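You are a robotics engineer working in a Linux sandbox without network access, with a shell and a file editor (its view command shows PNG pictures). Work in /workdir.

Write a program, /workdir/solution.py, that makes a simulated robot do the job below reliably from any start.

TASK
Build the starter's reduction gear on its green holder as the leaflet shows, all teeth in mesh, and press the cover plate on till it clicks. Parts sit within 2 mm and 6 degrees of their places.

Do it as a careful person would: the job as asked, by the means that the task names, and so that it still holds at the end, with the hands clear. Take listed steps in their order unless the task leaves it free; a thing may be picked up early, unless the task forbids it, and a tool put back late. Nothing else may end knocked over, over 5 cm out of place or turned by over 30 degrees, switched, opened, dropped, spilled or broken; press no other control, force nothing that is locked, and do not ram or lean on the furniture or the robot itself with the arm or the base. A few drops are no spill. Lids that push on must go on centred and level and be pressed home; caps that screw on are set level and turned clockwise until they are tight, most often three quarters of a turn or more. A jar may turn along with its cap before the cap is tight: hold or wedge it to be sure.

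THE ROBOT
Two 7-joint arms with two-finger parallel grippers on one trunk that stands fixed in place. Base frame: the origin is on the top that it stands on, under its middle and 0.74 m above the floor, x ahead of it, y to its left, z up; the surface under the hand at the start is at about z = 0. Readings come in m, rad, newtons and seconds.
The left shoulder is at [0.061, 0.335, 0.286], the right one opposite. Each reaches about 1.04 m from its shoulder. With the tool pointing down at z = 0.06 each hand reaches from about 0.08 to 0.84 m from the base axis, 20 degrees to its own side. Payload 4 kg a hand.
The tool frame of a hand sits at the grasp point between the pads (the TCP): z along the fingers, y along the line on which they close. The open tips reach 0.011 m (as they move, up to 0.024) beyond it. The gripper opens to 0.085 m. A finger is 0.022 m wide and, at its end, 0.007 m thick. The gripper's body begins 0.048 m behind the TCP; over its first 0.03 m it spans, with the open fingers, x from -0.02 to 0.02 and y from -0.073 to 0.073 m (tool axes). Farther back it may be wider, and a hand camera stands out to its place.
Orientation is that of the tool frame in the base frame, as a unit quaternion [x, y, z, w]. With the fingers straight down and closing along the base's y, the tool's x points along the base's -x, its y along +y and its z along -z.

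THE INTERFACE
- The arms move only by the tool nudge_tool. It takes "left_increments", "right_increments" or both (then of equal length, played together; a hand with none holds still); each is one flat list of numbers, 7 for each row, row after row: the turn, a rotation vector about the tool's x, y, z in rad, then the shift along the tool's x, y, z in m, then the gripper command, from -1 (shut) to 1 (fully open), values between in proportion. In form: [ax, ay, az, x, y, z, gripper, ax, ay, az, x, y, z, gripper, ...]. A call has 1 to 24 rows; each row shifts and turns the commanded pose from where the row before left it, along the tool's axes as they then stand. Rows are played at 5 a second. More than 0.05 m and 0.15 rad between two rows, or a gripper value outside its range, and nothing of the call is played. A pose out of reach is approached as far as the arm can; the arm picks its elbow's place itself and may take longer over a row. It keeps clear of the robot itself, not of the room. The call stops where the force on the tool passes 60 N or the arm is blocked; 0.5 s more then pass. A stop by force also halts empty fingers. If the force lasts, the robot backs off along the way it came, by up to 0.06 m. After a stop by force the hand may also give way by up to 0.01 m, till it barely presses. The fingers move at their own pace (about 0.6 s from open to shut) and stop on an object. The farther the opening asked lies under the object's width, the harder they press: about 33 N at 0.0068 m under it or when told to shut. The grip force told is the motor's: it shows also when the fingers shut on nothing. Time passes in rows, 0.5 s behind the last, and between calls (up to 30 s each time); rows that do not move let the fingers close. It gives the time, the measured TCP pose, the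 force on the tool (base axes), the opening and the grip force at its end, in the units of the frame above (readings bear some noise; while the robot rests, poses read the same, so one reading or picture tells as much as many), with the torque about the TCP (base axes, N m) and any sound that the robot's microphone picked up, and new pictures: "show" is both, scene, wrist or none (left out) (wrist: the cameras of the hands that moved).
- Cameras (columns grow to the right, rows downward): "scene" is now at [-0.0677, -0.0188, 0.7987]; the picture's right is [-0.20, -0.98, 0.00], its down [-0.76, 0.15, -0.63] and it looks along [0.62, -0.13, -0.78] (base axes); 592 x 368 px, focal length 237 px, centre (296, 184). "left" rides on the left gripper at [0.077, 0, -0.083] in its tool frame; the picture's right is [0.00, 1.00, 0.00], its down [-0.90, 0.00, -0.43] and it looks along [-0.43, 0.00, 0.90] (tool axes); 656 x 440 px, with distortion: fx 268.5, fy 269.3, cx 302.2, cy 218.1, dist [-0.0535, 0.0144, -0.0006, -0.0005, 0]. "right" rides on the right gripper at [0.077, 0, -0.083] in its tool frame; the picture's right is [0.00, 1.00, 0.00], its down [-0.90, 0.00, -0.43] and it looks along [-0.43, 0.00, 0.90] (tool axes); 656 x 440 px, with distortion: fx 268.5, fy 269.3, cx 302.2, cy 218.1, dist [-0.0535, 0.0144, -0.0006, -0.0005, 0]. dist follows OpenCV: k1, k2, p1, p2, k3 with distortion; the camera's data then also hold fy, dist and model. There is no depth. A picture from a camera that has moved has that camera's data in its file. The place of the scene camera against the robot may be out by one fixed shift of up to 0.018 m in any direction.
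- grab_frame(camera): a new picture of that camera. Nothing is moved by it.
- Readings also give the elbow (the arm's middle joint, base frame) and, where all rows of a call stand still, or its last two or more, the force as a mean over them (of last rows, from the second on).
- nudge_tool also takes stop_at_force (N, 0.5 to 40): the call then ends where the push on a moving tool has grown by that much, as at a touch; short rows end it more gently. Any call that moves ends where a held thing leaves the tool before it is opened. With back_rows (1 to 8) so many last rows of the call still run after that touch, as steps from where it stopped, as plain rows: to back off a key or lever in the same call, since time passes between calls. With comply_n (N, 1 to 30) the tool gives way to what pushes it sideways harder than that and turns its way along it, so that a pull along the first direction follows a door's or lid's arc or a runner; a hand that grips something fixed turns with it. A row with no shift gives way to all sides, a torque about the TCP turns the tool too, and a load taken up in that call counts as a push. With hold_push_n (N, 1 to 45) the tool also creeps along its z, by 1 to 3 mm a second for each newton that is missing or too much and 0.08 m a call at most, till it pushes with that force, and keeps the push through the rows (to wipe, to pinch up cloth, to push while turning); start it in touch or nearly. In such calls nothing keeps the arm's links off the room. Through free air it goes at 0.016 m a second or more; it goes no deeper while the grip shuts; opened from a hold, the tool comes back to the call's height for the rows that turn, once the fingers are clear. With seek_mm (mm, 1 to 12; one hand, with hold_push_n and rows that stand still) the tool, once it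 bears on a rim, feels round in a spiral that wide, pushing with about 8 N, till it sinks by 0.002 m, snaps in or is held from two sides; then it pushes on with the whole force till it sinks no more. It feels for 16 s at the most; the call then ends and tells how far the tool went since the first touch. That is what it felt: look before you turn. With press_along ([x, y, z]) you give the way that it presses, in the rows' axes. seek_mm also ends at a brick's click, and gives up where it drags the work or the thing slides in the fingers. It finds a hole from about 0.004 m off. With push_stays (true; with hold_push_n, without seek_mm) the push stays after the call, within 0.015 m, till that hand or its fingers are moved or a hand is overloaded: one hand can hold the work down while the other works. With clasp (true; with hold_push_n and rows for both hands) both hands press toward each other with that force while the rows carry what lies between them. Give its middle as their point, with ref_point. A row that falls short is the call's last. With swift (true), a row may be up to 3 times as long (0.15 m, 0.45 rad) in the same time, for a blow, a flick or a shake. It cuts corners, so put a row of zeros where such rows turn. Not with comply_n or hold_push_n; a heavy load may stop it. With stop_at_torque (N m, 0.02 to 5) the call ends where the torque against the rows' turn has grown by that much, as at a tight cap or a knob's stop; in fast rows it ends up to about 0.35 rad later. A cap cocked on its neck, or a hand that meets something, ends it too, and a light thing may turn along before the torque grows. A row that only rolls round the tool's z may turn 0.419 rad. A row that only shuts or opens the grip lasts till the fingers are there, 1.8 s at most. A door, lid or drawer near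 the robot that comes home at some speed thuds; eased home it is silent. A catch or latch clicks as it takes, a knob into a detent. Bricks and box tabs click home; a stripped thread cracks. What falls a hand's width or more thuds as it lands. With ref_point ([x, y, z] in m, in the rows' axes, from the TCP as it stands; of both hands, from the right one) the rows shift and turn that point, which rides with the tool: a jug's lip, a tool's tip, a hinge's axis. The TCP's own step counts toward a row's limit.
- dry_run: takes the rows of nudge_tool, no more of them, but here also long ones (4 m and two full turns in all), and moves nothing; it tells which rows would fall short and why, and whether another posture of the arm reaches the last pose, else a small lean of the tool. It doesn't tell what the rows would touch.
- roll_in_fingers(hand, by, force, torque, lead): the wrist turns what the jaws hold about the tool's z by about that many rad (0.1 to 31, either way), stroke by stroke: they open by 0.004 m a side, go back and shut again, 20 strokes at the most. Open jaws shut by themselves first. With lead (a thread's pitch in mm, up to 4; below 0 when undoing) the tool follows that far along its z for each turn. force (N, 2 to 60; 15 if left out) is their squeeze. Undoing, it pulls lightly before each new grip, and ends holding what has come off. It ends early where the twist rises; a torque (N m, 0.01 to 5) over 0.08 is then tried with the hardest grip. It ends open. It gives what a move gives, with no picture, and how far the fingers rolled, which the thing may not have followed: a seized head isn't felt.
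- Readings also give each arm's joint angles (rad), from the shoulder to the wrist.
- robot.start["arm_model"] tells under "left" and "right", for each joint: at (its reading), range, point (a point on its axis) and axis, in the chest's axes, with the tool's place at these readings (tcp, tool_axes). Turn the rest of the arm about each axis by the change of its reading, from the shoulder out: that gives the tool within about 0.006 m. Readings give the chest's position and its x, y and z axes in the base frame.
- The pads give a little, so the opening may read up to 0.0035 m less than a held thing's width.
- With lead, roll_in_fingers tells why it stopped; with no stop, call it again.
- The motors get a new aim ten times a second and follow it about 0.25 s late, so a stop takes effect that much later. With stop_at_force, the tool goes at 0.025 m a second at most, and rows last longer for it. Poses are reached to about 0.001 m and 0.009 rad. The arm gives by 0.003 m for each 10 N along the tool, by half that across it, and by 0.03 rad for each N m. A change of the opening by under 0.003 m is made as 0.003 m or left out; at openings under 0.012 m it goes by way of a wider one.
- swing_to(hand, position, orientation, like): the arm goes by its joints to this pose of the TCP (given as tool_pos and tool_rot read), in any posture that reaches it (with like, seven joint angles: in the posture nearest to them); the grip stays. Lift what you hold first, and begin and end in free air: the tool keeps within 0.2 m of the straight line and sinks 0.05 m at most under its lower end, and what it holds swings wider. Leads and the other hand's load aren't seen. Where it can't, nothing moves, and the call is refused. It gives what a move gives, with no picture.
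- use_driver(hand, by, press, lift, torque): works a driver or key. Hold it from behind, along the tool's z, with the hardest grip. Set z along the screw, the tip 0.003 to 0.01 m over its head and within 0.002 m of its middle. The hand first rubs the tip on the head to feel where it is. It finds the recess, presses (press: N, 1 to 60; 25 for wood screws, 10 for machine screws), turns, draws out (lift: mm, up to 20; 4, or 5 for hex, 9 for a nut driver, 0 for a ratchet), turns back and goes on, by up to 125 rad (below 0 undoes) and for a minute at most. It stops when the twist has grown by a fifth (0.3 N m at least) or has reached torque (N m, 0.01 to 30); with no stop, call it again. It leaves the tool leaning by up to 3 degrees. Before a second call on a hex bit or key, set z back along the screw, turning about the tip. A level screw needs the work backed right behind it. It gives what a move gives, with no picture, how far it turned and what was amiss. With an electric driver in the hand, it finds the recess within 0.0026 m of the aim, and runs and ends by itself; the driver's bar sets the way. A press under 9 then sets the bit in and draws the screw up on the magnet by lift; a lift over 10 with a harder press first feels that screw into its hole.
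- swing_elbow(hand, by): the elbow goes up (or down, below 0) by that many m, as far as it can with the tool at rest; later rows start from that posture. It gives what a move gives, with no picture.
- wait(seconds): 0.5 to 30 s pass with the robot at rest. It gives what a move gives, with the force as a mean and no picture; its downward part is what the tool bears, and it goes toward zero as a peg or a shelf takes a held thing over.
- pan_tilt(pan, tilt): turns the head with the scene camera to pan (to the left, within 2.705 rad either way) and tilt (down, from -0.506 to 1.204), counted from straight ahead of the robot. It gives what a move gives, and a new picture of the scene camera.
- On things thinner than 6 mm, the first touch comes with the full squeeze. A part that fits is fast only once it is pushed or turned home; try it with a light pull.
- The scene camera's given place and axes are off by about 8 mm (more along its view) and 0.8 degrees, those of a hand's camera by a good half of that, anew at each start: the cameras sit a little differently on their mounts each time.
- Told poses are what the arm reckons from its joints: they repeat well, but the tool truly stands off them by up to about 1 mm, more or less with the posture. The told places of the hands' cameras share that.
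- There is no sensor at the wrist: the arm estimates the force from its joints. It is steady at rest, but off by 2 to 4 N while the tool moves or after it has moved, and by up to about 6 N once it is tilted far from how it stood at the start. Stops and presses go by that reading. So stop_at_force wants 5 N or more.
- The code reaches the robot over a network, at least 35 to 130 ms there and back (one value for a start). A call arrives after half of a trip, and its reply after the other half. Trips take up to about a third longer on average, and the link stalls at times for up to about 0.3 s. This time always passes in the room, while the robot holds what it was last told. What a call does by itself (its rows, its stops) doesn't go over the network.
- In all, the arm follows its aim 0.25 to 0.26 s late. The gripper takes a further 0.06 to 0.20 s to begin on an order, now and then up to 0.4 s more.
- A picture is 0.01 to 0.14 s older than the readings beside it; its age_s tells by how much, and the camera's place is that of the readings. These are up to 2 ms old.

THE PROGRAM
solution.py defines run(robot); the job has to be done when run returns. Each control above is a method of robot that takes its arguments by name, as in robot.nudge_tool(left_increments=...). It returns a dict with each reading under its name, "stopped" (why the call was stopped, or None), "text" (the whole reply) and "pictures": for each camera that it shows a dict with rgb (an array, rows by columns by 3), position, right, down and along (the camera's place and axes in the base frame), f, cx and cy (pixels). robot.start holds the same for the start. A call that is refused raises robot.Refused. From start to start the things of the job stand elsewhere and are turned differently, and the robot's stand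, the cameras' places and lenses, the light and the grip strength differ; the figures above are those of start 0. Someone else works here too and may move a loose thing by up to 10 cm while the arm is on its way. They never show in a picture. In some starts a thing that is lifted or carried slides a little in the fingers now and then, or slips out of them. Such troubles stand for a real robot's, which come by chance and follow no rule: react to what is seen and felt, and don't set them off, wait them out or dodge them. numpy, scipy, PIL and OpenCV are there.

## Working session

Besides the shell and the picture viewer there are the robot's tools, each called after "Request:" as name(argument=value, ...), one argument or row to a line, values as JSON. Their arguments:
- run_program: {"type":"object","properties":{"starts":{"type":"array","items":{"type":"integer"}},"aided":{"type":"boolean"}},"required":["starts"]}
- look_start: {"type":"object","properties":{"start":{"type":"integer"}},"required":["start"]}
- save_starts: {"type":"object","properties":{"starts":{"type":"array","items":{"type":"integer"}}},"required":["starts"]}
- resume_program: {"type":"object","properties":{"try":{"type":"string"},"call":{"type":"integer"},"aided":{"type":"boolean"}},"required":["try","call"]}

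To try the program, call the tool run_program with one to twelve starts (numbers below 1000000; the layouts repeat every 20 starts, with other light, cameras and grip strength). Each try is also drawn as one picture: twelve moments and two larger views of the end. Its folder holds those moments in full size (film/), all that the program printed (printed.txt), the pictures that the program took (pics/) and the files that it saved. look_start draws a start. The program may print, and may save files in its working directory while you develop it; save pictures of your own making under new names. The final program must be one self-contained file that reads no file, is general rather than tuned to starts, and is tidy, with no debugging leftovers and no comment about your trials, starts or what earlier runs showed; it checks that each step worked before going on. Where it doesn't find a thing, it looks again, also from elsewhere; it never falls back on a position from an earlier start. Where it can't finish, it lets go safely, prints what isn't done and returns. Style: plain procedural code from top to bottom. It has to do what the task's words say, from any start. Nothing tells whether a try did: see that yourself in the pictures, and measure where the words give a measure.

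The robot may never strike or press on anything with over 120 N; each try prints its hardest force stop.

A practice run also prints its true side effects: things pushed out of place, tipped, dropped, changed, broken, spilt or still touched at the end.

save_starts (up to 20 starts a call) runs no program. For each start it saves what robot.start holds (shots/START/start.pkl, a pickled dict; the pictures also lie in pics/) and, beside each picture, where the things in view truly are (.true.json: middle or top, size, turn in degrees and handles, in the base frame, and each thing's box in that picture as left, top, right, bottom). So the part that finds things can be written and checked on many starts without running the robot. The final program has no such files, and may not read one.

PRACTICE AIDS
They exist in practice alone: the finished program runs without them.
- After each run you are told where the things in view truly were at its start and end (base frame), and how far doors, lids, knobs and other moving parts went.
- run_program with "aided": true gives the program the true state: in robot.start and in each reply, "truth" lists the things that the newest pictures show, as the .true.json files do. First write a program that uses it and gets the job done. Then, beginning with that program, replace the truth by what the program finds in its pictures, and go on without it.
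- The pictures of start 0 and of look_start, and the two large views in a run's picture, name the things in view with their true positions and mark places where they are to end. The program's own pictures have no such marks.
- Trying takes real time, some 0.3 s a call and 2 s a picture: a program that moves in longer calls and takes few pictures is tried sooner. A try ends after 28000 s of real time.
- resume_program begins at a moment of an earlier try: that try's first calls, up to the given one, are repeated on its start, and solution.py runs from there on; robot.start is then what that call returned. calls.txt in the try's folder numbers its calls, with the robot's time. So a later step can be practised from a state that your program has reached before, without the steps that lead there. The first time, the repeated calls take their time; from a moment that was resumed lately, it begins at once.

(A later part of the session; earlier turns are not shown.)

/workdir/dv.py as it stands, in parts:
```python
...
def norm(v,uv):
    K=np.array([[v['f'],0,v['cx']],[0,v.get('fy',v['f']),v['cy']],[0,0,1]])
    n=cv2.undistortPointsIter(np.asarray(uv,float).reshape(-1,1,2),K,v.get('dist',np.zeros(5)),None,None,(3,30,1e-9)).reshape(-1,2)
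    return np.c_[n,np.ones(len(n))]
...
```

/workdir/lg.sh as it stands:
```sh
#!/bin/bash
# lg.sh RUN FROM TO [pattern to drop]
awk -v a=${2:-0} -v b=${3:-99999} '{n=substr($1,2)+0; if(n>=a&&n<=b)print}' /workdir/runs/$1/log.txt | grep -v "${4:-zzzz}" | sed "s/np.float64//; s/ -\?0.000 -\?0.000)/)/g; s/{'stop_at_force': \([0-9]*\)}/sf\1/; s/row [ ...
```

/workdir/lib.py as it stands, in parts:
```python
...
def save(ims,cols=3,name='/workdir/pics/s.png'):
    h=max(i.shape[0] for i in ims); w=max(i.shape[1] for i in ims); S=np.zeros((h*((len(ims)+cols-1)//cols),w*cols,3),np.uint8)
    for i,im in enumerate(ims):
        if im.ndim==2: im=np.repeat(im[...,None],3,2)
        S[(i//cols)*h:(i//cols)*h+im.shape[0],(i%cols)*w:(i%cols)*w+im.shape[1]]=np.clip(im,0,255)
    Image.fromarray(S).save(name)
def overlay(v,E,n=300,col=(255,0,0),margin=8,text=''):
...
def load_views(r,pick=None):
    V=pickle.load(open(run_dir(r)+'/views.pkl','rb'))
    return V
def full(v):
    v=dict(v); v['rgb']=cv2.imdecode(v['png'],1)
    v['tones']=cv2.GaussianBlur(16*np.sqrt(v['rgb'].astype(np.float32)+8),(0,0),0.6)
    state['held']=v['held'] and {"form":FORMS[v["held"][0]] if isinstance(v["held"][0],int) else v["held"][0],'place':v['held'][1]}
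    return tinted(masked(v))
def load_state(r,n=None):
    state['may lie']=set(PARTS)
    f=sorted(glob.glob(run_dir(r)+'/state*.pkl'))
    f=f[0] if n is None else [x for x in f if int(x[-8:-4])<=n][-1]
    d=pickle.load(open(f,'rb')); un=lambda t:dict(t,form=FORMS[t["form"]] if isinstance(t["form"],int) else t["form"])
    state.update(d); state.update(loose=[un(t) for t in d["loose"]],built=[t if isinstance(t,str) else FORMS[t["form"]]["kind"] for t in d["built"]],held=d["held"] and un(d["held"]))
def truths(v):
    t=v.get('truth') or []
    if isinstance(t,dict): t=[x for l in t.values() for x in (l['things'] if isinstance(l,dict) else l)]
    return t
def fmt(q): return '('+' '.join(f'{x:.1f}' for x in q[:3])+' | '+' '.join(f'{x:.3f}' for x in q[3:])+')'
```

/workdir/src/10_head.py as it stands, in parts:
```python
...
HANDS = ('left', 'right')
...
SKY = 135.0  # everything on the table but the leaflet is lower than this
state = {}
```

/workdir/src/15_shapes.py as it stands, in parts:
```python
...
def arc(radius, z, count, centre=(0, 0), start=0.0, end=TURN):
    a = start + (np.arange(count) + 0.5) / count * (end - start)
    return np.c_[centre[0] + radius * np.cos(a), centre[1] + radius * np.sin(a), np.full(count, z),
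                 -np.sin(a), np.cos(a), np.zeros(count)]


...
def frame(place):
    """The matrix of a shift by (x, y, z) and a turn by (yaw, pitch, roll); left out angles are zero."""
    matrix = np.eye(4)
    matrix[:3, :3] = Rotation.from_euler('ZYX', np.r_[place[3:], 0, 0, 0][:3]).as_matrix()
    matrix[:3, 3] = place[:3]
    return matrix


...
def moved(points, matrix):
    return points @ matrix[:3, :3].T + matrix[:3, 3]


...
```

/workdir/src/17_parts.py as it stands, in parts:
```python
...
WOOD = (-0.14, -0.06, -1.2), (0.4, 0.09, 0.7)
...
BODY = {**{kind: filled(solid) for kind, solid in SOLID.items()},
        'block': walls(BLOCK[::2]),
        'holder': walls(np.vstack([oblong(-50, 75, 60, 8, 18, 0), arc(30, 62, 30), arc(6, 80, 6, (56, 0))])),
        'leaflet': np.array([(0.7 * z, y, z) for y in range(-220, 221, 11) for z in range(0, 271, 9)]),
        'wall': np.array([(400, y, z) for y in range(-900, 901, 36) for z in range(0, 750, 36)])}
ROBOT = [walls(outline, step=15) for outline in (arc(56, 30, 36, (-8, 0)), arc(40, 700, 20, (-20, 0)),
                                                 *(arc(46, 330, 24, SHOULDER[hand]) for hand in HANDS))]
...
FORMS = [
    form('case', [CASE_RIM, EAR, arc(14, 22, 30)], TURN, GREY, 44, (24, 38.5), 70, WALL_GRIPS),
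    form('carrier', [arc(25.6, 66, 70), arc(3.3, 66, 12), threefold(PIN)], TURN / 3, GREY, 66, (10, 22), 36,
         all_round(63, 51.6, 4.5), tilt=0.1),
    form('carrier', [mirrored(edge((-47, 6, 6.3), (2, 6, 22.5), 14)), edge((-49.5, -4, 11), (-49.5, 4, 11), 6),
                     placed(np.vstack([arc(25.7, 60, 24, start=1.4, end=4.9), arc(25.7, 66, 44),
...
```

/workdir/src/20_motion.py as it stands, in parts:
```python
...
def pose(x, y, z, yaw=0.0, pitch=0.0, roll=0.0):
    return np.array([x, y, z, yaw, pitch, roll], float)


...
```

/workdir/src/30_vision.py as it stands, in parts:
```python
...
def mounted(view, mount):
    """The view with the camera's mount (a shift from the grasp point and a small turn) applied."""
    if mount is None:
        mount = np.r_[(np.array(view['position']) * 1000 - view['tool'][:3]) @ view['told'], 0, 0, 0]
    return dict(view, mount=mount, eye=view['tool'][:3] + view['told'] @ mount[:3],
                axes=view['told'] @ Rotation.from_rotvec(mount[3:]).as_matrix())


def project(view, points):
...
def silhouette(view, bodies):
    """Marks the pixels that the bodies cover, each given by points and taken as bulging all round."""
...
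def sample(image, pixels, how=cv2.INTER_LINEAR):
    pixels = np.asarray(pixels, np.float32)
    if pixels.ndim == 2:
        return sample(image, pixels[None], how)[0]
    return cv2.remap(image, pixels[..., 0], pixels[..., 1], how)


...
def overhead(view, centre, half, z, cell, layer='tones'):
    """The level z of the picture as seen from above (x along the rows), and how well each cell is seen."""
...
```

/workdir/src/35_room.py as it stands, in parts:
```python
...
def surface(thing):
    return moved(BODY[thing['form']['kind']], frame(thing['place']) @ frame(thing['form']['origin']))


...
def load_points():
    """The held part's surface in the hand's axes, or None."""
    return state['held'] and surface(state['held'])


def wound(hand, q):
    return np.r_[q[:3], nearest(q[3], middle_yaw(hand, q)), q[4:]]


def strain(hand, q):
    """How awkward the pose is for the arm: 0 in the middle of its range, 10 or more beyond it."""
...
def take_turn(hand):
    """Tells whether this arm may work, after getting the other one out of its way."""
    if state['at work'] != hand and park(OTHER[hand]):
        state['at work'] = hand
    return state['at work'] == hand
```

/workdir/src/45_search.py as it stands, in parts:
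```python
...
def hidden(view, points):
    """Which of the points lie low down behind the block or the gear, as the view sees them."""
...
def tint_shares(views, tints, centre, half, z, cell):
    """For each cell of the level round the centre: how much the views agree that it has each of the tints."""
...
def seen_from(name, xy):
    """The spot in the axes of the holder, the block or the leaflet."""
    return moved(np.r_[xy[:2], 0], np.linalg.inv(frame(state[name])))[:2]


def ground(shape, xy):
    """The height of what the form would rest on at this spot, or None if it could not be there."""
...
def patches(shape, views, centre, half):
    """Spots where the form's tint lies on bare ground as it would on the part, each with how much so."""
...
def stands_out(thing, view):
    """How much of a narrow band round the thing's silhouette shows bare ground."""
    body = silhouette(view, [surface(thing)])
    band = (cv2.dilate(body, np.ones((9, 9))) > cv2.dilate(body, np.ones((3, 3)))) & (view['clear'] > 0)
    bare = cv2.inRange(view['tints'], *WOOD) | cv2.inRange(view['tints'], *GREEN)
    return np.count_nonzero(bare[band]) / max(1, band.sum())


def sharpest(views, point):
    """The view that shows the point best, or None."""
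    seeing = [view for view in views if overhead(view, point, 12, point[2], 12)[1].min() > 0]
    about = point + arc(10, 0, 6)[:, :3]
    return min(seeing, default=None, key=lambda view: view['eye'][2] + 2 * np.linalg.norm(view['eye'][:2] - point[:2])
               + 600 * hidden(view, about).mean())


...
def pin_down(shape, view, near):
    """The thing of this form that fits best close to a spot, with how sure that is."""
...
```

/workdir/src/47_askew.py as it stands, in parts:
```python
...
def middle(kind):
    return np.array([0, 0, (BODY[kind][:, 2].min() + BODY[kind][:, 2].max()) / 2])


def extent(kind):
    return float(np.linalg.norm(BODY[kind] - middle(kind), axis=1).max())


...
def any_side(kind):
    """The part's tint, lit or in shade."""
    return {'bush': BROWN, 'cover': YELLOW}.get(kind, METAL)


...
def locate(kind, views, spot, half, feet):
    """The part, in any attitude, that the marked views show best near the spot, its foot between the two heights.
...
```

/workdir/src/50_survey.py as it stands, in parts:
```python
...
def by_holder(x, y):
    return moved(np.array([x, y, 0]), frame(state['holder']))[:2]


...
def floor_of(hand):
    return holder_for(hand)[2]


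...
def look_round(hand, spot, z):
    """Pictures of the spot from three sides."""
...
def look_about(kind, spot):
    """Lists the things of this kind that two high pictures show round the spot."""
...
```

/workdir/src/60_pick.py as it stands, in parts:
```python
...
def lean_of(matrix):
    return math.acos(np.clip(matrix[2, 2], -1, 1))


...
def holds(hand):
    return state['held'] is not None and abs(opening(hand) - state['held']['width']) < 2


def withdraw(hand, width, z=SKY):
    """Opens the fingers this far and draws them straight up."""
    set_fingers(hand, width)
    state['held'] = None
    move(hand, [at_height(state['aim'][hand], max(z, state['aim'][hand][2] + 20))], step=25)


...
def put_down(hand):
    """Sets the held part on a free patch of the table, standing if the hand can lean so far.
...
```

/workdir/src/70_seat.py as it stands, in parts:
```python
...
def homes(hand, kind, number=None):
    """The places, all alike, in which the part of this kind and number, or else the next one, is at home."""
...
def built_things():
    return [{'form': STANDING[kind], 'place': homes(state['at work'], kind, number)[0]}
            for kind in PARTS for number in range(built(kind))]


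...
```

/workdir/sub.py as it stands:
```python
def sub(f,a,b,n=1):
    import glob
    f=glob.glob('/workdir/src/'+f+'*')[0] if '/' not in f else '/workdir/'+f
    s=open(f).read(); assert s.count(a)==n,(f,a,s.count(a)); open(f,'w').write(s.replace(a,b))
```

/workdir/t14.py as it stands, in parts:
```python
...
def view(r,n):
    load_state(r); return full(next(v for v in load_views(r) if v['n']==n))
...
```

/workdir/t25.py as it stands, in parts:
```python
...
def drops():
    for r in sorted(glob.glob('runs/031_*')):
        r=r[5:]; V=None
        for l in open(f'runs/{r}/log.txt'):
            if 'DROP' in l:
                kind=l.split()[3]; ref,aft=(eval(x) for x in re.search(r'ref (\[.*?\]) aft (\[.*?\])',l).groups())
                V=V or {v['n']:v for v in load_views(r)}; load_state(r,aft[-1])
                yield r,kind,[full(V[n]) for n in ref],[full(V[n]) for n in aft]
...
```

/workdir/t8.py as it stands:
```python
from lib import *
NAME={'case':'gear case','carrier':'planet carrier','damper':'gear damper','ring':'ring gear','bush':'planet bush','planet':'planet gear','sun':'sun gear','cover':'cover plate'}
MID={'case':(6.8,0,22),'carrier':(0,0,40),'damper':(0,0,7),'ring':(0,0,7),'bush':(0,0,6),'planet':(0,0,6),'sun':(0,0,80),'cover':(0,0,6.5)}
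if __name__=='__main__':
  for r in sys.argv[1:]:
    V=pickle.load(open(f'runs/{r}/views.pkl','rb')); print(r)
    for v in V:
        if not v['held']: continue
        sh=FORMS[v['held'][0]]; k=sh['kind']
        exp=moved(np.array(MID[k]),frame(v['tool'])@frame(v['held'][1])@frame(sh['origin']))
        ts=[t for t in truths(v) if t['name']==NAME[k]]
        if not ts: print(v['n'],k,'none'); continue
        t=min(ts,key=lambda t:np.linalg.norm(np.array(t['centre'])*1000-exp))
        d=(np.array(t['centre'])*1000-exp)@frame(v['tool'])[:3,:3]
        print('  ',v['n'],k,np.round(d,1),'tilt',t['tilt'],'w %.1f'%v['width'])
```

View /workdir/pics/s.png

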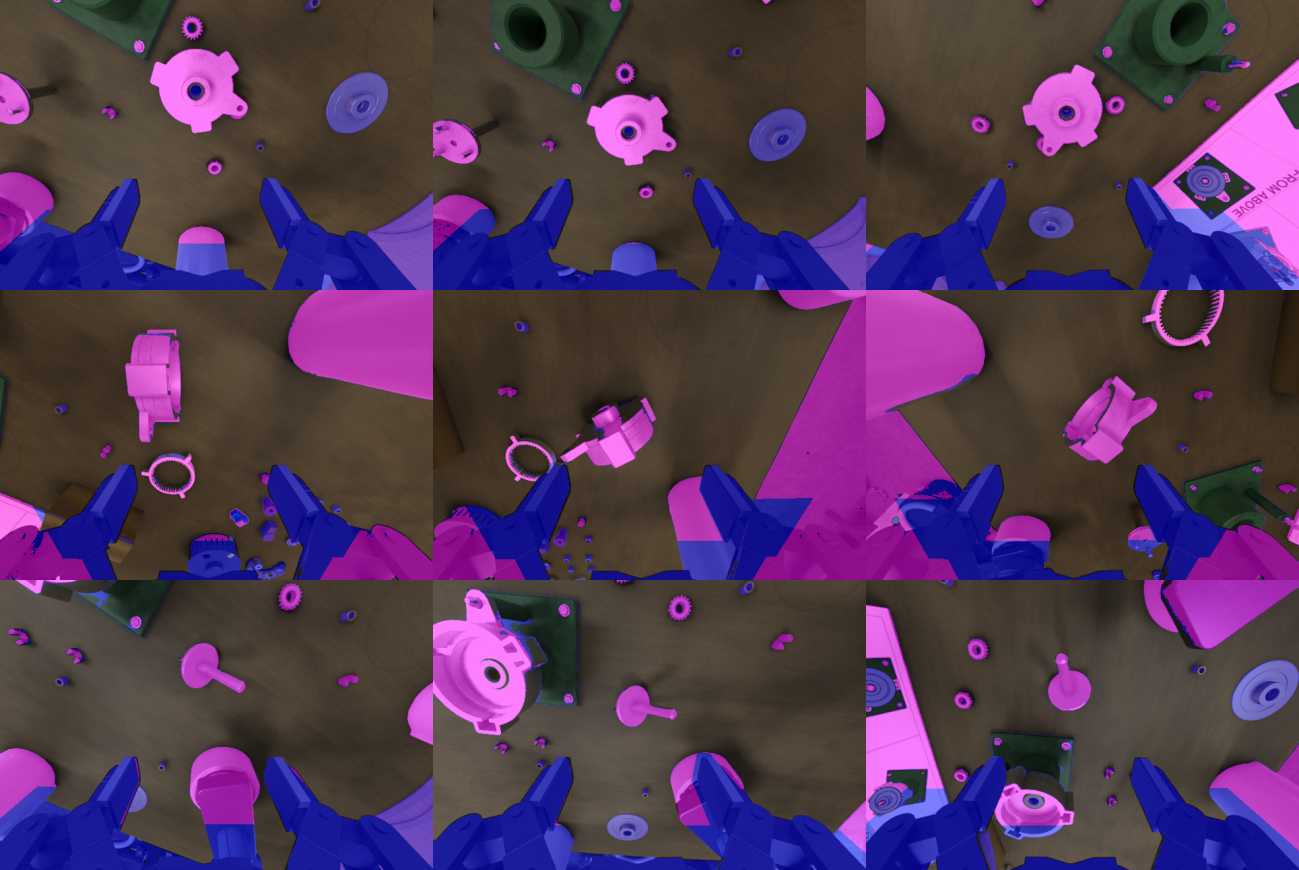

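```bash
cd /workdir; cat > e.py <<'EOF'
from sub import sub
sub('30',"""        pixels = project(view, points[points[:, 2] < view['eye'][2] - 10])""","""        pixels = project(view, points[(points - view['eye']) @ view['axes'][:, 2] > 0])""")
sub('47',"""def marked(view, kind, before=None):
    \"\"\"Marks the pixels that may show such a part: they have its tint, and have changed since the picture before.\"\"\"
    likely = cv2.inRange(view['tints'], *any_side(kind)) / np.float32(255)
""","""def unexplained(view):
    \"\"\"The view with only those pixels clear that no known thing covers.\"\"\"
    things = [surface(thing) for thing in state['loose'] + built_things() if thing['sure'] > 0.75]
    known = silhouette(view, things + ROBOT + [moved(BODY['leaflet'], frame(state['leaflet']))])
    return dict(view, clear=view['clear'] * (1 - cv2.dilate(known, np.ones((5, 5)))))


def marked(view, kind, before=None):
    \"\"\"Marks the pixels that may show such a part: they have its tint, and have changed since the picture before.\"\"\"
    likely = cv2.inRange(view['tints'], *any_side(kind)) / np.float32(255)
""")
sub('47',"""def strangers(kind""","""def covers(thing, view):
    \"\"\"How well the thing's silhouette matches a patch of its tint on bare ground.\"\"\"
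    tinted_so = cv2.inRange(view['tints'], *any_side(thing['form']['kind'])) * view['clear'] / np.float32(255)
    return sample(tinted_so, project(view, surface(thing))).mean() * stands_out(thing, view)


def strangers(kind""")
sub('47',"""    (share, wood), points = tint_shares(views, [any_side(kind), WOOD], centre, half, size / 3, 2.5)
""","""    views = [unexplained(view) for view in views]
    (share, wood), points = tint_shares(views, [any_side(kind), WOOD], centre, half, size / 3, 2.5)
""")
sub('70',"""'place': homes(state['at work'], kind, number)[0]}""","""'place': homes(state['at work'], kind, number)[0], 'sure': 1.0}""")
EOF
python e.py; cat > t32.py <<'EOF'
from lib import *
S=[('035_start1',[90,95],'case',(314,-172)),('035_start1',[129,133],'case',(528,60)),('035_start1',[135,142],'case',(173,227)),
('035_start1',(143,147),'case',(51,317)),('035_start1',(205,212),'case',(173,227)),('036_start18',(150,159),'carrier',(337,127)),('036_start18',(166,171),'carrier',(174,2))]
ims=[]
for r,ns,k,spot in S:
    load_state(r,ns[0]); V=[full(v) for v in load_views(r) if ns[0]<=v['n']<=ns[-1]][-3:]
    t0=time.time(); M=[marked(unexplained(v),k) for v in V]
    t=locate(k,M,np.array(spot),extent(k)+10,(-1,3)); own=frame(t['place'])@frame(t['form']['origin'])
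    print(r,ns,k,'%.2f'%t['sure'],moved(middle(k),own),'tilt %.0f'%math.degrees(lean_of(own)),np.array([covers(t,v) for v in M]),[(x['centre'],x['tilt']) for x in truths(V[0]) if k in x['name']],'%.0fs'%(time.time()-t0))
    if t['sure']>0.25: ims+=[overlay(v,surface(t)[::3],220) for v in V]
save(ims,6)
for r,ns,k in (('035_start1',(78,81),'case'),('035_start1',(118,122),'case'),('035_start1',(150,190),'case'),('036_start18',(121,126),'carrier'),('036_start18',(172,212),'carrier'),('032_start27',(88,98),'carrier')):
    load_state(r,ns[1]); state.setdefault('misses',[]); state['misses']=[]; V=[full(v) for v in load_views(r) if ns[0]<=v['n']<=ns[-1]]
    V=[mounted(v,state['mount'][v['camera']]) for v in V]
    print(r,len(V),[p[:2] for p in strangers(k,V,by_holder(-80,0),500)])
EOF
python t32.py
```

```text
035_start1 [90, 95] case 0.60 [ 313.48 -168.12   23.74] tilt 179 [0.85 0.8  0.82] [([0.314, -0.175, 0.022], 180)] 7s
035_start1 [129, 133] case 0.00 [552.85 -41.9   35.38] tilt 72 [0. 0. 0.] [([0.206, 0.191, 0.046], 89)] 6s
035_start1 [135, 142] case 0.39 [201.41 187.2   38.55] tilt 88 [0.86 0.61 0.8 ] [([0.206, 0.191, 0.046], 89)] 6s
035_start1 (143, 147) case 0.21 [-77.84 319.22 -15.85] tilt 81 [0.34 0.22] [([0.206, 0.191, 0.046], 89)] 3s
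035_start1 (205, 212) case 0.31 [202.13 187.17  41.13] tilt 88 [0.8  0.82 0.94] [([0.206, 0.191, 0.046], 89)] 6s
036_start18 (150, 159) carrier 0.04 [314.96 103.28   6.96] tilt 74 [0.09 0.07 0.02] [([0.166, -0.011, 0.037], 137)] 6s
036_start18 (166, 171) carrier 0.36 [164.15 -11.82  33.  ] tilt 137 [0.84 0.85 0.74] [([0.166, -0.011, 0.037], 137)] 5s
035_start1 2 [array([ 312.41, -162.48]), array([ -45.09, -169.98])]
035_start1 2 [array([174.91, 227.52]), array([457.41, 410.02]), array([-45.09, 162.52])]
035_start1 19 [array([182.41, 210.02]), array([467.41, 452.52]), array([ -57.59, -224.98])]
036_start18 2 [array([173.37,   1.83]), array([-129.13,  216.83])]Traceback (most recent call last):
  File "/workdir/t32.py", line 14, in <module>
    V=[mounted(v,state['mount'][v['camera']]) for v in V]
                 ~~~~~~~~~~~~~~^^^^^^^^^^^^^
KeyError: 'left'
```

View /workdir/pics/s.png

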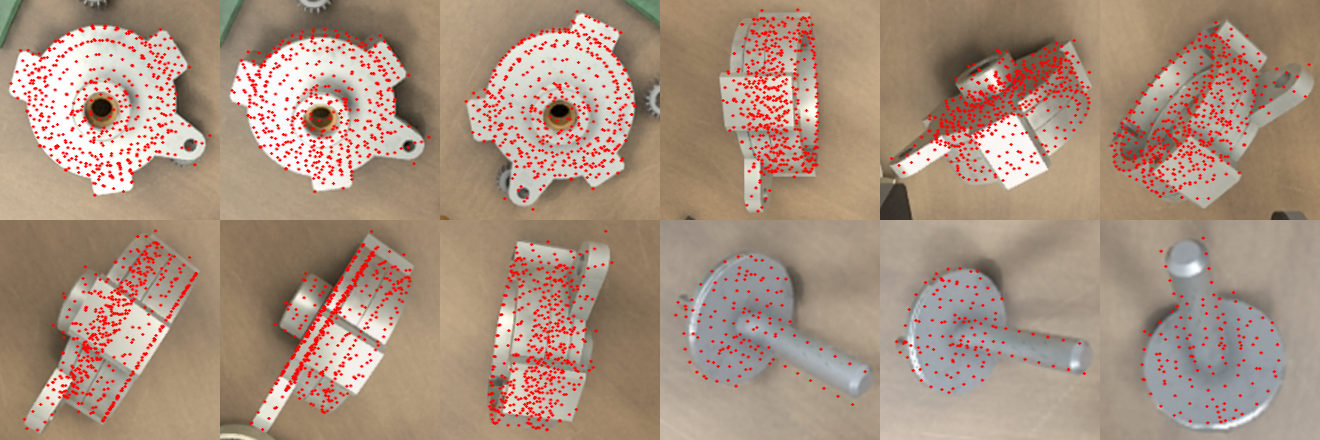

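```bash
cd /workdir; W=230 ./lg.sh 031_start18 0 62 | head -30; head -40 runs/031_start18/joints.txt | cut -c1-170; ls runs | grep start38; W=230 ./lg.sh 032_start38 0 70 | grep -A1 STOCK
```

```text
[23] STOCK {right: array([294.97,  72.8 ,  -0.84,  -0.78])} [522.37 131.33   0.     0.96] [391.91 -78.97   0.    -0.78]
[23] case(405,212)0.81 carrier(339,432)0.74 ring(609,246)0.83 bush(190,185)0.91 bush(197,-171)0.94 bush(35,92)0.81 planet(292,-78)0.99 planet(405,-3)0.98 planet(227,-104)0.97 sun(498,100)0.85 cover(-25,182)0.89 damper(215,150)0.80
[24] choose case (right, (396.4 175.4 57.3 | -3.374), 0, 8.0, 20.0)
[26] revisit case (405.1 212.2 -0.2 | 4.480) -> (case, (405.3 212.7 -0.6 | 4.480), (0.9))
[27] choose case (right, (396.6 176.0 56.9 | -3.374), 0, 8.0, 20.0)
[30] move grasp r (397.4 175.7 81.4 | -3.372) e (0.8 -0.3 -0.5 | 0.002) F [-0.4, 0.3, 1.7] w 19.9 sf12  
[30] refine 1 (0.7 -0.1 -0.0 | -0.001) 0.89
[30] refine 2 (0.2 0.0 -0.3 | 0.001) 0.8
[31] move grasp r (396.8 175.3 56.6 | -3.374) e (-0.0 -0.7 -0.0 | -0.001) F [2.3, 1.0, -0.1] w 19.9 sf9  
[34] grasp None w 7.9 (0.1 -37.8 -57.6 | 1.571)
[40] move insert r (321.7 45.9 105.8 | -2.356 0.002 0.001) e (-0.1 -0.2 -0.5 | -0.000 0.002 0.001) F [1.2, 0.9, -0.3] w 7.9 sf6  
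[40] insert True (-0.1 -0.2 1.0 | -0.000 0.002 0.001)
[44] move press_home r (295.2 72.0 119.3 | -2.356 0.001 -0.002) e (0.2 -0.8 -0.2 | -0.000 0.001 -0.002) F [1.5, 0.1, -0.2] w 70.3 sf8  
[45] move press_home r (295.3 72.4 108.3 | -2.356 0.001 -0.002) e (0.3 -0.4 4.8 | -0.000 0.001 -0.002) F [0.8, -0.4, 1.2] w 70.3 sf7  TOUCH
[47] press True
[49] gear [ 0.05 -0.01 -0.   -0.  ] pin 0.000 case mark 3.93 seen 1.00 absent carrier 0.51
[49] BUILT case True real 220
[58] choose carrier (left, (338.5 431.5 80.5 | 2.711), 0, 51.6, 63.6)
[60] revisit carrier (338.5 431.5 1.2 | 0.267) -> (carrier, (338.3 431.3 0.2 | 0.502), (0.86))
[61] choose carrier (left, (338.3 431.3 79.5 | 2.946), 0, 51.6, 63.6)
1 ELBOW swing_elbow left [-0.21  0.29 -0.76  1.63  0.2   1.31  2.56] [ 0.01  0.24 -0.45  1.64  0.11  1.29  2.65] [ 0.  -0.1  0.1] None 6.5
3 l go (401.8 524.9 209.7 | 2.448 -0.004 0.001) [-0.35  0.31  0.21  1.83 -0.07  1.01  1.29] [0.18 0.38 0.69]
5 r go (341.9 101.0 264.1 | 0.224 0.004 0.000) [ 0.61  0.62 -0.69  1.27  0.39  1.38  2.08] [ 0.26 -0.2   0.63]
7 r go (361.9 48.1 140.1 | -0.578 -0.004 -0.001) [ 0.61  0.64 -0.46  1.61  0.33  0.97  1.39] [ 0.27 -0.19  0.63]
9 r go (328.1 -11.7 264.7 | -1.274 0.002 -0.001) [ 0.6   0.32 -0.36  1.64  0.12  1.21  0.88] [ 0.17 -0.26  0.69]
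11 r go (288.5 75.7 139.5 | -2.078 -0.001 0.002) [ 0.94  0.56 -0.17  1.69  0.11  0.9  -0.09] [ 0.19 -0.15  0.64]
13 r go (251.2 78.2 265.3 | -2.875 -0.000 0.002) [ 1.13  0.38 -0.    1.53  0.    1.24 -0.87] [ 0.13 -0.19  0.68]
15 r go (231.2 130.0 140.2 | -3.678 0.002 -0.007) [ 1.34  0.59  0.19  1.61 -0.13  0.94 -1.64] [ 0.12 -0.1   0.63]
17 r go (261.0 191.9 264.9 | -4.376 -0.002 0.001) [ 1.39  0.64  0.38  1.11 -0.23  1.43 -2.28] [ 0.11 -0.08  0.62]
19 r go (190.0 -90.1 265.6 | -2.599 -0.000 -0.006) [ 1.17 -0.04  0.1   2.04  0.    1.14 -0.53] [ 0.06 -0.34  0.71]
21 r go (339.8 -329.3 265.1 | -2.696 -0.005 0.003) [ 0.63 -0.03  0.61  2.03  0.03  1.14  0.42] [ 0.06 -0.34  0.71]
23 r go (71.8 -208.1 264.8 | -2.354 0.000 0.004) [ 1.16 -0.44 -0.16  2.3  -0.07  1.28 -0.5 ] [-0.01 -0.5   0.67]
26 r go (330.2 230.7 136.3 | -3.374 0.000 0.000) [ 1.13  0.89  0.04  1.03 -0.03  1.23 -1.33] [ 0.2  -0.04  0.55]
29 r go (397.2 175.5 119.5 | -3.374 0.000 0.000) [ 0.99  0.87  0.03  1.13 -0.03  1.15 -1.2 ] [ 0.24 -0.06  0.56]
30 r grasp (397.4 175.7 81.4 | -3.372 0.000 0.000) [ 0.99  0.91  0.03  1.17 -0.03  1.06 -1.19] [ 0.25 -0.05  0.54]
31 r grasp (396.8 175.3 56.6 | -3.374 0.000 0.000) [ 1.    0.94  0.03  1.19 -0.03  1.01 -1.19] [ 0.25 -0.05  0.53]
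32 r grasp (396.8 175.5 56.8 | -3.372 0.000 0.000) [ 1.    0.94  0.03  1.19 -0.03  1.01 -1.19] [ 0.25 -0.05  0.53]
33 r grasp (397.1 176.3 65.1 | -3.374 0.000 0.002) [ 1.    0.94  0.03  1.17 -0.03  1.03 -1.19] [ 0.25 -0.05  0.54]
34 r grasp (396.7 175.8 167.3 | -3.374 0.000 0.004) [ 1.    0.82  0.04  1.05 -0.03  1.27 -1.2 ] [ 0.23 -0.07  0.57]
36 r go (322.2 46.6 166.9 | -2.356 0.002 -0.004) [ 0.8   0.51 -0.24  1.68  0.14  0.97 -0.3 ] [ 0.21 -0.19  0.65]
37 r insert (322.0 46.2 126.6 | -2.358 0.002 -0.004) [ 0.81  0.57 -0.22  1.73  0.15  0.85 -0.31] [ 0.22 -0.17  0.64]
38 r trim (321.5 46.6 127.0 | -2.356 0.002 -0.004) [ 0.81  0.57 -0.22  1.73  0.15  0.85 -0.32] [ 0.22 -0.17  0.64]
39 r trim (321.4 45.8 127.0 | -2.356 0.002 0.001) [ 0.81  0.57 -0.22  1.73  0.16  0.86 -0.32] [ 0.22 -0.17  0.64]
40 r insert (321.7 45.9 105.8 | -2.356 0.002 0.001) [ 0.82  0.6  -0.21  1.75  0.17  0.8  -0.33] [ 0.23 -0.16  0.63]
41 r withdraw (321.7 45.9 106.1 | -2.356 0.002 0.001) [ 0.81  0.6  -0.21  1.75  0.17  0.8  -0.33] [ 0.23 -0.16  0.63]
42 r withdraw (321.5 45.8 131.1 | -2.356 0.002 0.001) [ 0.81  0.56 -0.22  1.73  0.15  0.87 -0.31] [ 0.22 -0.17  0.64]
43 r press_home (294.8 72.9 130.7 | -2.356 -0.002 0.004) [ 0.9   0.58 -0.22  1.69  0.16  0.89 -0.4 ] [ 0.21 -0.15  0.64]
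44 r press_home (295.2 72.0 119.3 | -2.356 0.001 -0.002) [ 0.89  0.59 -0.22  1.71  0.16  0.85 -0.4 ] [ 0.21 -0.15  0.63]
45 r press_home (295.3 72.4 108.3 | -2.356 0.001 -0.002) [ 0.9   0.61 -0.21  1.72  0.17  0.82 -0.4 ] [ 0.21 -0.14  0.63]
46 r withdraw (295.4 72.6 108.3 | -2.356 0.001 -0.002) [ 0.9   0.61 -0.22  1.72  0.17  0.82 -0.4 ] [ 0.21 -0.14  0.63]
47 r withdraw (295.0 72.6 134.9 | -2.356 0.002 -0.004) [ 0.89  0.57 -0.23  1.69  0.15  0.89 -0.39] [ 0.21 -0.16  0.64]
49 r go (260.1 38.1 134.6 | -2.356 0.002 -0.004) [ 0.9   0.49 -0.24  1.85  0.15  0.81 -0.43] [ 0.19 -0.18  0.66]
51 r go (308.4 25.4 149.4 | -1.290 -0.000 0.003) [ 0.6   0.54 -0.52  1.78  0.33  0.92  0.59] [ 0.24 -0.22  0.65]
53 r go (295.9 71.1 149.7 | -1.290 -0.000 0.003) [ 0.71  0.59 -0.51  1.67  0.34  0.96  0.51] [ 0.24 -0.18  0.64]
55 r go (273.6 67.8 149.9 | -2.895 0.002 0.002) [ 1.01  0.51 -0.09  1.73  0.06  0.91 -0.89] [ 0.17 -0.16  0.65]
57 r go (340.0 -330.6 331.2 | -1.926 0.002 0.001) [ 0.84 -0.12  0.76  1.86  0.09  1.36  1.11] [ 0.03 -0.37  0.7 ]
60 l go (267.9 464.1 134.5 | 2.708 0.000 0.000) [-0.35  0.16  0.26  2.38 -0.07  0.61  1.1 ] [0.12 0.36 0.7 ]
63 l go (338.1 431.5 119.9 | 2.943 0.000 0.000) [-0.04  0.29  0.38  2.27 -0.19  0.61  0.76] [0.18 0.34 0.69]
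64 l grasp (337.3 431.5 97.3 | 2.943 0.000 0.000) [-0.08  0.35  0.35  2.3  -0.24  0.52  0.81] [0.21 0.35 0.68]
65 l grasp (337.8 431.6 79.4 | 2.943 0.000 0.000) [-0.11  0.4   0.31  2.32 -0.28  0.45  0.85] [0.23 0.35 0.67]
032_start38
[48] STOCK {left: array([294.62,  73.95,  -1.01,  -0.78]), right: array([294.02,  71.95,  -0.73,  -0.79])} [521.45 132.51   0.     0.96] [415.88 -54.89   0.    -0.79]
[48] case(405,213)0.92 carrier(338,434)0.81 ring(609,247)0.89 bush(197,-173)0.98 bush(188,185)0.91 bush(35,92)0.89 planet(226,-105)0.98 planet(291,-79)0.95 planet(406,-1)0.83 sun(496,100)0.81 cover(-26,183)0.95 damper(247,207)0.80
```

```bash
cd /workdir; cat > e.py <<'EOF'
from sub import sub
sub('60',"""        for plan in plans[:16] if take_turn(hand) else ():""","""        for plan in plans[:16] if hand in state['mount'] and take_turn(hand) else ():""")
sub('60',"""    Tells whether the part stayed in the fingers till then and is listed in its new place.
""","""    Gives the spot where the part was last held, or None if it is listed in its new place.
""")
sub('60',"""    known = bool(shape) and holds(hand)
""","""    known, spot = shape and holds(hand), moved(load_points(), frame(state['aim'][hand])).mean(axis=0)
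""")
sub('60',"""    withdraw(hand, state['width'][hand])
    return known
""","""    withdraw(hand, state['width'][hand])
    return None if known else spot
""")
sub('60',"""        put_down(plan['hand'])
        look_about(thing['form']['kind'], state['aim'][plan['hand']])
""","""        look_about(thing['form']['kind'], put_down(plan['hand']))
""")
sub('60',"""    hand, floor = HANDS[int(spot[1] < 0)], state['holder'][2]
    views = [marked(view, kind) for view in look_round(hand, spot, SKY + 15)] if take_turn(hand) else []
    rise = 63 if 'block' in state and (np.abs(seen_from('block', spot)) < (65, 30)).all() else 0
    thing = locate(kind, views, spot, extent(kind) / 2 + 10, (floor + rise, floor + rise + 4)) if len(views) > 1 else None
    if thing and thing['sure'] > 0.45:
""","""    hand = min(state['mount'], key=lambda hand: strain(hand, wound(hand, pose(*spot[:2], 60))))
    views = look_round(hand, spot, SKY + 15) if take_turn(hand) else []
    views, floor = [marked(unexplained(view), kind) for view in views], floor_of(hand) + 63 * on_block(spot)
    thing = locate(kind, views, spot, extent(kind) + 10, (floor, floor + 4)) if len(views) > 1 else None
    if thing and np.median([covers(thing, view) for view in views]) > 0.55:
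""")
sub('45',"""def ground(shape, xy):""","""def on_block(xy):
    return 'block' in state and (np.abs(seen_from('block', xy)) < (65, 30)).all()


def ground(shape, xy):""")
sub('45',"""    on_block = 'block' in state and (np.abs(seen_from('block', xy)) < (65, 30)).all()
""","")
sub('45',"if on_block and shape","if on_block(xy) and shape")
sub('70',"""        if holds(hand) and put_down(hand):
            continue
        last_seen = state['aim'][hand]
""","""        last_seen = put_down(hand) if holds(hand) else state['aim'][hand]
        if last_seen is None:
            continue
""")
EOF
python e.py; cat > t33.py <<'EOF'
from lib import *
r='032_start27'; k='carrier'
load_state(r,98); state['misses']=[]
print([(t['form']['kind'],t['place'][:2],round(t['sure'],2)) for t in state['loose']])
V=[full(v) for v in load_views(r) if 73<=v['n']<=144]
print([(v['n'],v['who'][1],v['who'][2]) for v in V])
V=[v for v in V if v['n']<=144 and 'survey' in v['who']]
V=[mounted(v,state['mount'][v['camera']]) for v in V]
print([p[:2] for p in strangers(k,V,by_holder(-80,0),500)])
for sh in FORMS[1:3]:
    for share,near in patches(sh,V,by_holder(-80,0),500):
        v=sharpest(V,near+[0,0,sh['level']]); t=v and pin_down(sh,v,near); print('%.2f'%share,near,t and (v['n'],fmt(t['place']),round(t['sure'],2)))
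ims=[overlay(v,np.array([[86,-88,0],[86,-88,50]]),260,margin=50,text=str(v['n'])) for v in V if overhead(v,np.array([86,-88]),10,20,10)[1].min()>0]
save(ims[:10],5)
EOF
python t33.py
```

```text
[('carrier', array([176.32,  63.69]), np.float64(0.82)), ('ring', array([200.51, 178.35]), np.float64(0.81)), ('bush', array([398.12,  39.33]), np.float64(0.93)), ('bush', array([178.82, -21.39]), np.float64(0.88)), ('bush', array([ 183.98, -359.42]), np.float64(0.87)), ('planet', array([ 192.66, -127.06]), np.float64(0.96)), ('planet', array([ 105.73, -113.77]), np.float64(0.94)), ('planet', array([ 501.32, -338.69]), np.float64(0.97)), ('sun', array([415.15, 105.06]), np.float64(0.64)), ('cover', array([ 372.02, -278.47]), np.float64(0.84)), ('damper', array([ 310.12, -202.25]), np.float64(0.78)), ('damper', array([ 435.57, -194.1 ]), np.float64(0.79)), ('damper', array([ 205.13, -255.03]), np.float64(0.73)), ('damper', array([207.15, 350.49]), np.float64(0.56))]
[(73, 'look_down', 'see_gear'), (76, 'look_down', 'fetch'), (80, 'g', 'fetch'), (88, 'look_down', 'look_about'), (91, 'look_down', 'look_about'), (94, 'look_down', 'fetch'), (96, 'look_down', 'look_about'), (98, 'look_down', 'look_about'), (101, 'survey', 'take_stock'), (104, 'survey', 'take_stock'), (106, 'survey', 'take_stock'), (108, 'survey', 'take_stock'), (110, 'survey', 'take_stock'), (112, 'survey', 'take_stock'), (114, 'survey', 'take_stock'), (116, 'survey', 'take_stock'), (118, 'survey', 'take_stock'), (120, 'survey', 'take_stock'), (126, 'survey', 'take_stock'), (128, 'survey', 'take_stock'), (130, 'survey', 'take_stock'), (132, 'survey', 'take_stock'), (134, 'survey', 'take_stock'), (136, 'survey', 'take_stock'), (138, 'survey', 'take_stock'), (140, 'survey', 'take_stock'), (142, 'survey', 'take_stock'),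 (144, 'survey', 'take_stock')]
[array([413.6 , 382.91]), array([ 86.1 , -77.09]), array([-101.4 ,  -97.09])]
0.64 [ 472.1  -223.59    0.  ] (104, '(460.7 -209.8 -0.4 | 1.222 0.000 0.000)', np.float64(0.23))
0.50 [ 320.1  -123.59    6.  ] (132, '(315.9 -107.5 -1.2 | 1.427 0.000 0.000)', np.float64(0.24))
0.48 [272.1  -97.59   6.  ] (112, '(287.5 -89.6 -2.5 | 0.768 0.000 0.000)', np.float64(0.33))
0.48 [320.1  -57.59   6.  ] (108, '(313.1 -70.1 -1.7 | 0.797 0.000 0.000)', np.float64(0.23))
0.43 [462.1  -83.59   0.  ] (132, '(470.2 -82.4 0.4 | 0.684 -0.086 0.002)', np.float64(0.27))
0.41 [ 116.1  -277.59    0.  ] (106, '(100.8 -274.9 -0.0 | 1.467 -0.031 0.106)', np.float64(0.22))
0.38 [470.1  108.41   0.  ] (114, '(469.3 100.5 -0.3 | 0.493 0.000 0.000)', np.float64(0.38))
0.36 [68.1  18.41  0.  ] (116, '(65.6 4.9 -1.1 | 1.519 0.000 0.000)', np.float64(0.29))
0.35 [460.1   14.41   0.  ] (128, '(461.6 18.9 -1.8 | 1.710 0.000 0.000)', np.float64(0.27))
0.33 [132.1  320.41   0.  ] (144, '(121.6 311.6 -0.6 | 1.584 0.000 0.000)', np.float64(0.17))
0.95 [300.1  368.41   0.  ] (142, '(325.1 357.1 -1.0 | 3.197 0.000 0.000)', np.float64(0.32))
0.95 [30.1  28.41  0.  ] (140, '(17.3 31.4 -1.1 | 1.685 0.000 0.000)', np.float64(0.33))
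0.95 [ 82.1  -93.59   0.  ] (112, '(95.5 -78.5 -0.8 | 1.001 0.000 0.000)', np.float64(0.46))
0.89 [ -9.9  -39.59   0.  ] (140, '(-19.2 -37.3 -1.0 | 4.785 0.000 0.000)', np.float64(0.34))
0.82 [378.1  362.41   0.  ] (142, '(386.8 388.9 -1.0 | 1.737 0.000 0.000)', np.float64(0.38))
0.82 [ 476.1  -227.59    0.  ] (104, '(470.4 -241.8 -0.7 | 4.403 0.000 0.000)', np.float64(0.4))
0.75 [  64.1  -325.59    0.  ] (120, '(88.8 -315.0 -0.7 | 1.038 0.000 0.000)', np.float64(0.16))
0.75 [ 490.1  -337.59    0.  ] (118, '(513.2 -337.4 -0.7 | 2.479 0.000 0.000)', np.float64(0.38))
0.74 [ 66.1  324.41   0.  ] (144, '(80.3 340.7 -1.0 | 5.580 0.000 0.000)', np.float64(0.22))
0.72 [ 192.1  -131.59    0.  ] (112, '(221.7 -131.2 -0.7 | 1.643 0.000 0.000)', np.float64(0.3))
```

View /workdir/pics/s.png

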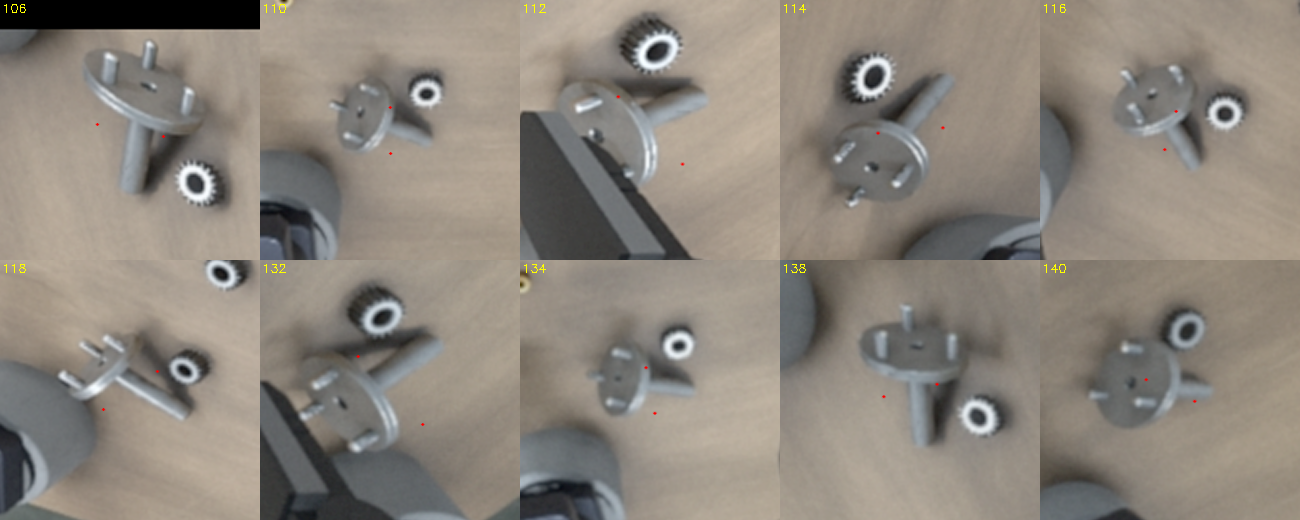

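```bash
cd /workdir; cat > e.py <<'EOF'
from sub import sub
sub('45','''def sharpest(views, point):
    """The view that shows the point best, or None."""
    seeing = [view for view in views if overhead(view, point, 12, point[2], 12)[1].min() > 0]
    about = point + arc(10, 0, 6)[:, :3]
    return min(seeing, default=None, key=lambda view: view['eye'][2] + 2 * np.linalg.norm(view['eye'][:2] - point[:2])
               + 600 * hidden(view, about).mean())
''','''def sharpest(views, point, size):
    """The view that best shows a thing of this size at the point, or None."""
    def dimness(view):
        _, weight, about = overhead(view, point, size, point[2], size / 2)
        covered = (weight == 0) | hidden(view, about)
        return view['eye'][2] + 2 * np.linalg.norm(view['eye'][:2] - point[:2]) + 600 * covered.mean()

    return min((view for view in views if overhead(view, point, 12, point[2], 12)[1].min() > 0), default=None, key=dimness)
''')
sub('45',"sharpest(views, near + [0, 0, shape['level']])","sharpest(views, near + [0, 0, shape['level']], extent(kind))")
EOF
python e.py; sed -i "s/sharpest(V,near+\[0,0,sh\['level'\]\])/sharpest(V,near+[0,0,sh['level']],extent(k))/" t33.py; python t33.py | tail -10; cat t4.py
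```

```text
0.95 [300.1  368.41   0.  ] (142, '(325.1 357.1 -1.0 | 3.197 0.000 0.000)', np.float64(0.32))
0.95 [30.1  28.41  0.  ] (140, '(17.3 31.4 -1.1 | 1.685 0.000 0.000)', np.float64(0.33))
0.95 [ 82.1  -93.59   0.  ] (116, '(93.6 -79.4 -0.6 | 0.964 0.000 0.000)', np.float64(0.43))
0.89 [ -9.9  -39.59   0.  ] (140, '(-19.2 -37.3 -1.0 | 4.785 0.000 0.000)', np.float64(0.34))
0.82 [378.1  362.41   0.  ] (142, '(386.8 388.9 -1.0 | 1.737 0.000 0.000)', np.float64(0.38))
0.82 [ 476.1  -227.59    0.  ] (104, '(470.4 -241.8 -0.7 | 4.403 0.000 0.000)', np.float64(0.4))
0.75 [  64.1  -325.59    0.  ] (106, '(36.4 -317.3 -0.6 | 0.651 0.000 0.000)', np.float64(0.32))
0.75 [ 490.1  -337.59    0.  ] (118, '(513.2 -337.4 -0.7 | 2.479 0.000 0.000)', np.float64(0.38))
0.74 [ 66.1  324.41   0.  ] (144, '(80.3 340.7 -1.0 | 5.580 0.000 0.000)', np.float64(0.22))
0.72 [ 192.1  -131.59    0.  ] (112, '(221.7 -131.2 -0.7 | 1.643 0.000 0.000)', np.float64(0.3))
import lib
from lib import *
from t8 import NAME
for s in map(int,sys.argv[1:]):
    V,T=load_survey(s); t0=time.time(); state['may lie']={'carrier'}; state.update(loose=[],built=[],leaflet=np.r_[by_holder(150,0),state['holder'][2:]])
    state.pop('block',0); state['at work']='left'
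    lib.survey=lambda hand: V if hand=='left' else []
    take_stock(); line=f'{s} '+('' if 'block' in state else 'NOBLOCK'); last=None
    for f in state['loose']:
        p=f['place']; kind=f['form']['kind']
        d,t=min(((np.linalg.norm(np.array(t['centre'][:2])*1000-p[:2]),t) for t in T),key=lambda x:x[0])
        tag='*' if t['name']==NAME[kind] and d<15 else (t['name'][-7:] if d<40 else str(p[:2].astype(int)))
        line+=(f' |{kind}' if kind!=last else '')+f" {promise(f)*100:.0f}{'L' if len(f['form']['origin'])>3 else ''}{tag}"; last=kind
    print(line,round(time.time()-t0),'s',flush=True)
```

```bash
cd /workdir; grep -i "no longer\|left the\|leaves\|slipp\|lost" runs/0{28,29,30,31,32}_*/log.txt | grep -v DRY | sed 's/runs\///; s/\/log.txt//; s/ e (.*) F/ F/' | cut -c1-190
```

```text
029_start1:[391 628s]    move grasp l (461.7 159.9 161.1 | 2.094 -0.001 -0.002) F [0.0, 0.4, 1.5] w 3.9 {} row 3 (left hand): the held thing left the tool; the commanded pose is now the  
029_start12:[342 586s]    move grasp l (174.7 -341.1 38.5 | 1.115 0.603 -0.004) F [-0.5, 1.5, 2.4] w 13.2 {} row 4 (left hand): the held thing left the tool; the commanded pose is now the  
029_start12:[654 1011s]    move withdraw l (257.2 -40.7 137.1 | 1.049 -0.001 0.006) F [0.1, -1.5, 1.0] w 18.0 {} row 2 (left hand): the held thing left the tool; the commanded pose is now th
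029_start18:[167 300s]    move go l (215.7 -66.0 143.7 | 1.825 -0.000 0.003) F [0.3, 0.2, 0.2] w 0.0 {} row 5 (left hand): the held thing left the tool; the commanded pose is now the  thud
029_start3:[74 172s]    move withdraw r (357.5 10.0 126.6 | -2.318 0.003 -0.003) F [-0.7, -1.9, 0.6] w 71.0 {} row 2 (right hand): the held thing left the tool; the commanded pose is now the
029_start5:[59 143s]    move grasp r (234.9 108.3 156.3 | -1.797 0.006 -0.001) F [0.1, -1.6, -0.4] w 0.0 {} row 5 (right hand): the held thing left the tool; the commanded pose is now the 
029_start5:[155 284s]    move go r (418.9 18.0 143.4 | -0.909 -0.000 0.004) F [0.1, -0.9, 0.2] w 0.0 {} row 4 (right hand): the held thing left the tool; the commanded pose is now the thud
029_start5:[369 624s]    move go r (297.4 13.5 140.9 | -3.034 -0.002 0.008) F [-0.2, -1.2, -0.6] w 16.0 {} row 7 (right hand): the held thing left the tool; the commanded pose is now the thu
029_start8:[239 393s]    move go r (307.3 9.7 134.6 | -2.087 -0.000 -0.007) F [-1.2, -0.6, -0.4] w 62.8 {} row 10 (right hand): the held thing left the tool; the commanded pose is now th 
031_start15:[71 164s]    move withdraw r (356.9 60.3 128.9 | 0.520 -0.004 -0.001) F [0.7, 0.8, -1.1] w 70.4 {} row 3 (right hand): the held thing left the tool; the commanded pose is now the
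031_start15:[168 313s]    move go l (378.8 96.9 142.9 | 1.049 -0.002 -0.001) F [-1.3, -0.1, 1.4] w 6.8 {} row 5 (left hand): the held thing left the tool; the commanded pose is now the  thud
031_start15:[243 438s]    move grasp r (165.0 3.2 138.4 | -1.423 -0.795 -0.001) F [-0.3, 1.1, -2.2] w 7.2 {} row 6 (right hand): the held thing left the tool; the commanded pose is now the 
031_start8:[124 239s]    move grasp r (407.5 86.8 143.5 | -2.820 0.002 0.002) F [-1.8, -0.4, -0.7] w 0.0 {} row 6 (right hand): the held thing left the tool; the commanded pose is now the th
032_start21:[295 526s]    move go r (360.8 -79.4 141.4 | -4.177 0.004 0.002) F [1.7, 0.7, 0.3] w 16.1 {} row 5 (right hand): the held thing left the tool; the commanded pose is now the thud
032_start24:[408 680s]    move grasp l (446.2 -78.0 124.1 | 3.140 0.004 -0.000) F [-0.4, -0.2, 0.9] w 23.2 {} row 4 (left hand): the held thing left the tool; the commanded pose is now the  
032_start25:[60 150s]    move grasp r (235.1 109.3 131.4 | -1.799 0.004 -0.002) F [-0.4, -0.6, 0.3] w 0.0 {} row 4 (right hand): the held thing left the tool; the commanded pose is now the 
032_start25:[81 182s]    move go r (243.2 115.7 167.9 | -0.702 0.001 0.004) F [-1.0, -0.2, -0.3] w 0.0 {} row 5 (right hand): the held thing left the tool; the commanded pose is now the thud
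032_start27:[84 192s]    move grasp r (175.1 64.3 180.4 | -3.711 -0.007 -0.004) F [-0.2, 0.0, 0.0] w 44.0 {} row 5 (right hand): the held thing left the tool; the commanded pose is now the 
032_start32:[111 222s]    move go r (318.5 -193.4 142.5 | -2.071 -0.009 -0.001) F [0.2, 0.5, 0.1] w 0.0 {} row 4 (right hand): the held thing left the tool; the commanded pose is now the thu
032_start37:[210 364s]    move go r (336.4 -14.7 142.4 | -3.138 -0.004 0.006) F [0.1, -0.5, 0.3] w 2.4 {} row 4 (right hand): the held thing left the tool; the commanded pose is now the thud
032_start37:[347 567s]    move grasp r (445.1 -183.6 121.3 | -2.424 0.005 0.004) F [0.1, -0.2, -0.2] w 13.3 {} row 5 (right hand): the held thing left the tool; the commanded pose is now the
032_start37:[365 599s]    move grasp r (412.8 -149.3 38.7 | -1.320 -0.000 0.003) F [0.7, 0.5, -0.5] w 16.0 {} row 4 (right hand): the held thing left the tool; the commanded pose is now the 
032_start39:[218 394s]    move grasp r (473.1 -41.9 142.2 | -2.798 -0.002 0.002) F [1.5, 0.1, -2.7] w 2.1 {} row 6 (right hand): the held thing left the tool; the commanded pose is now the 
```

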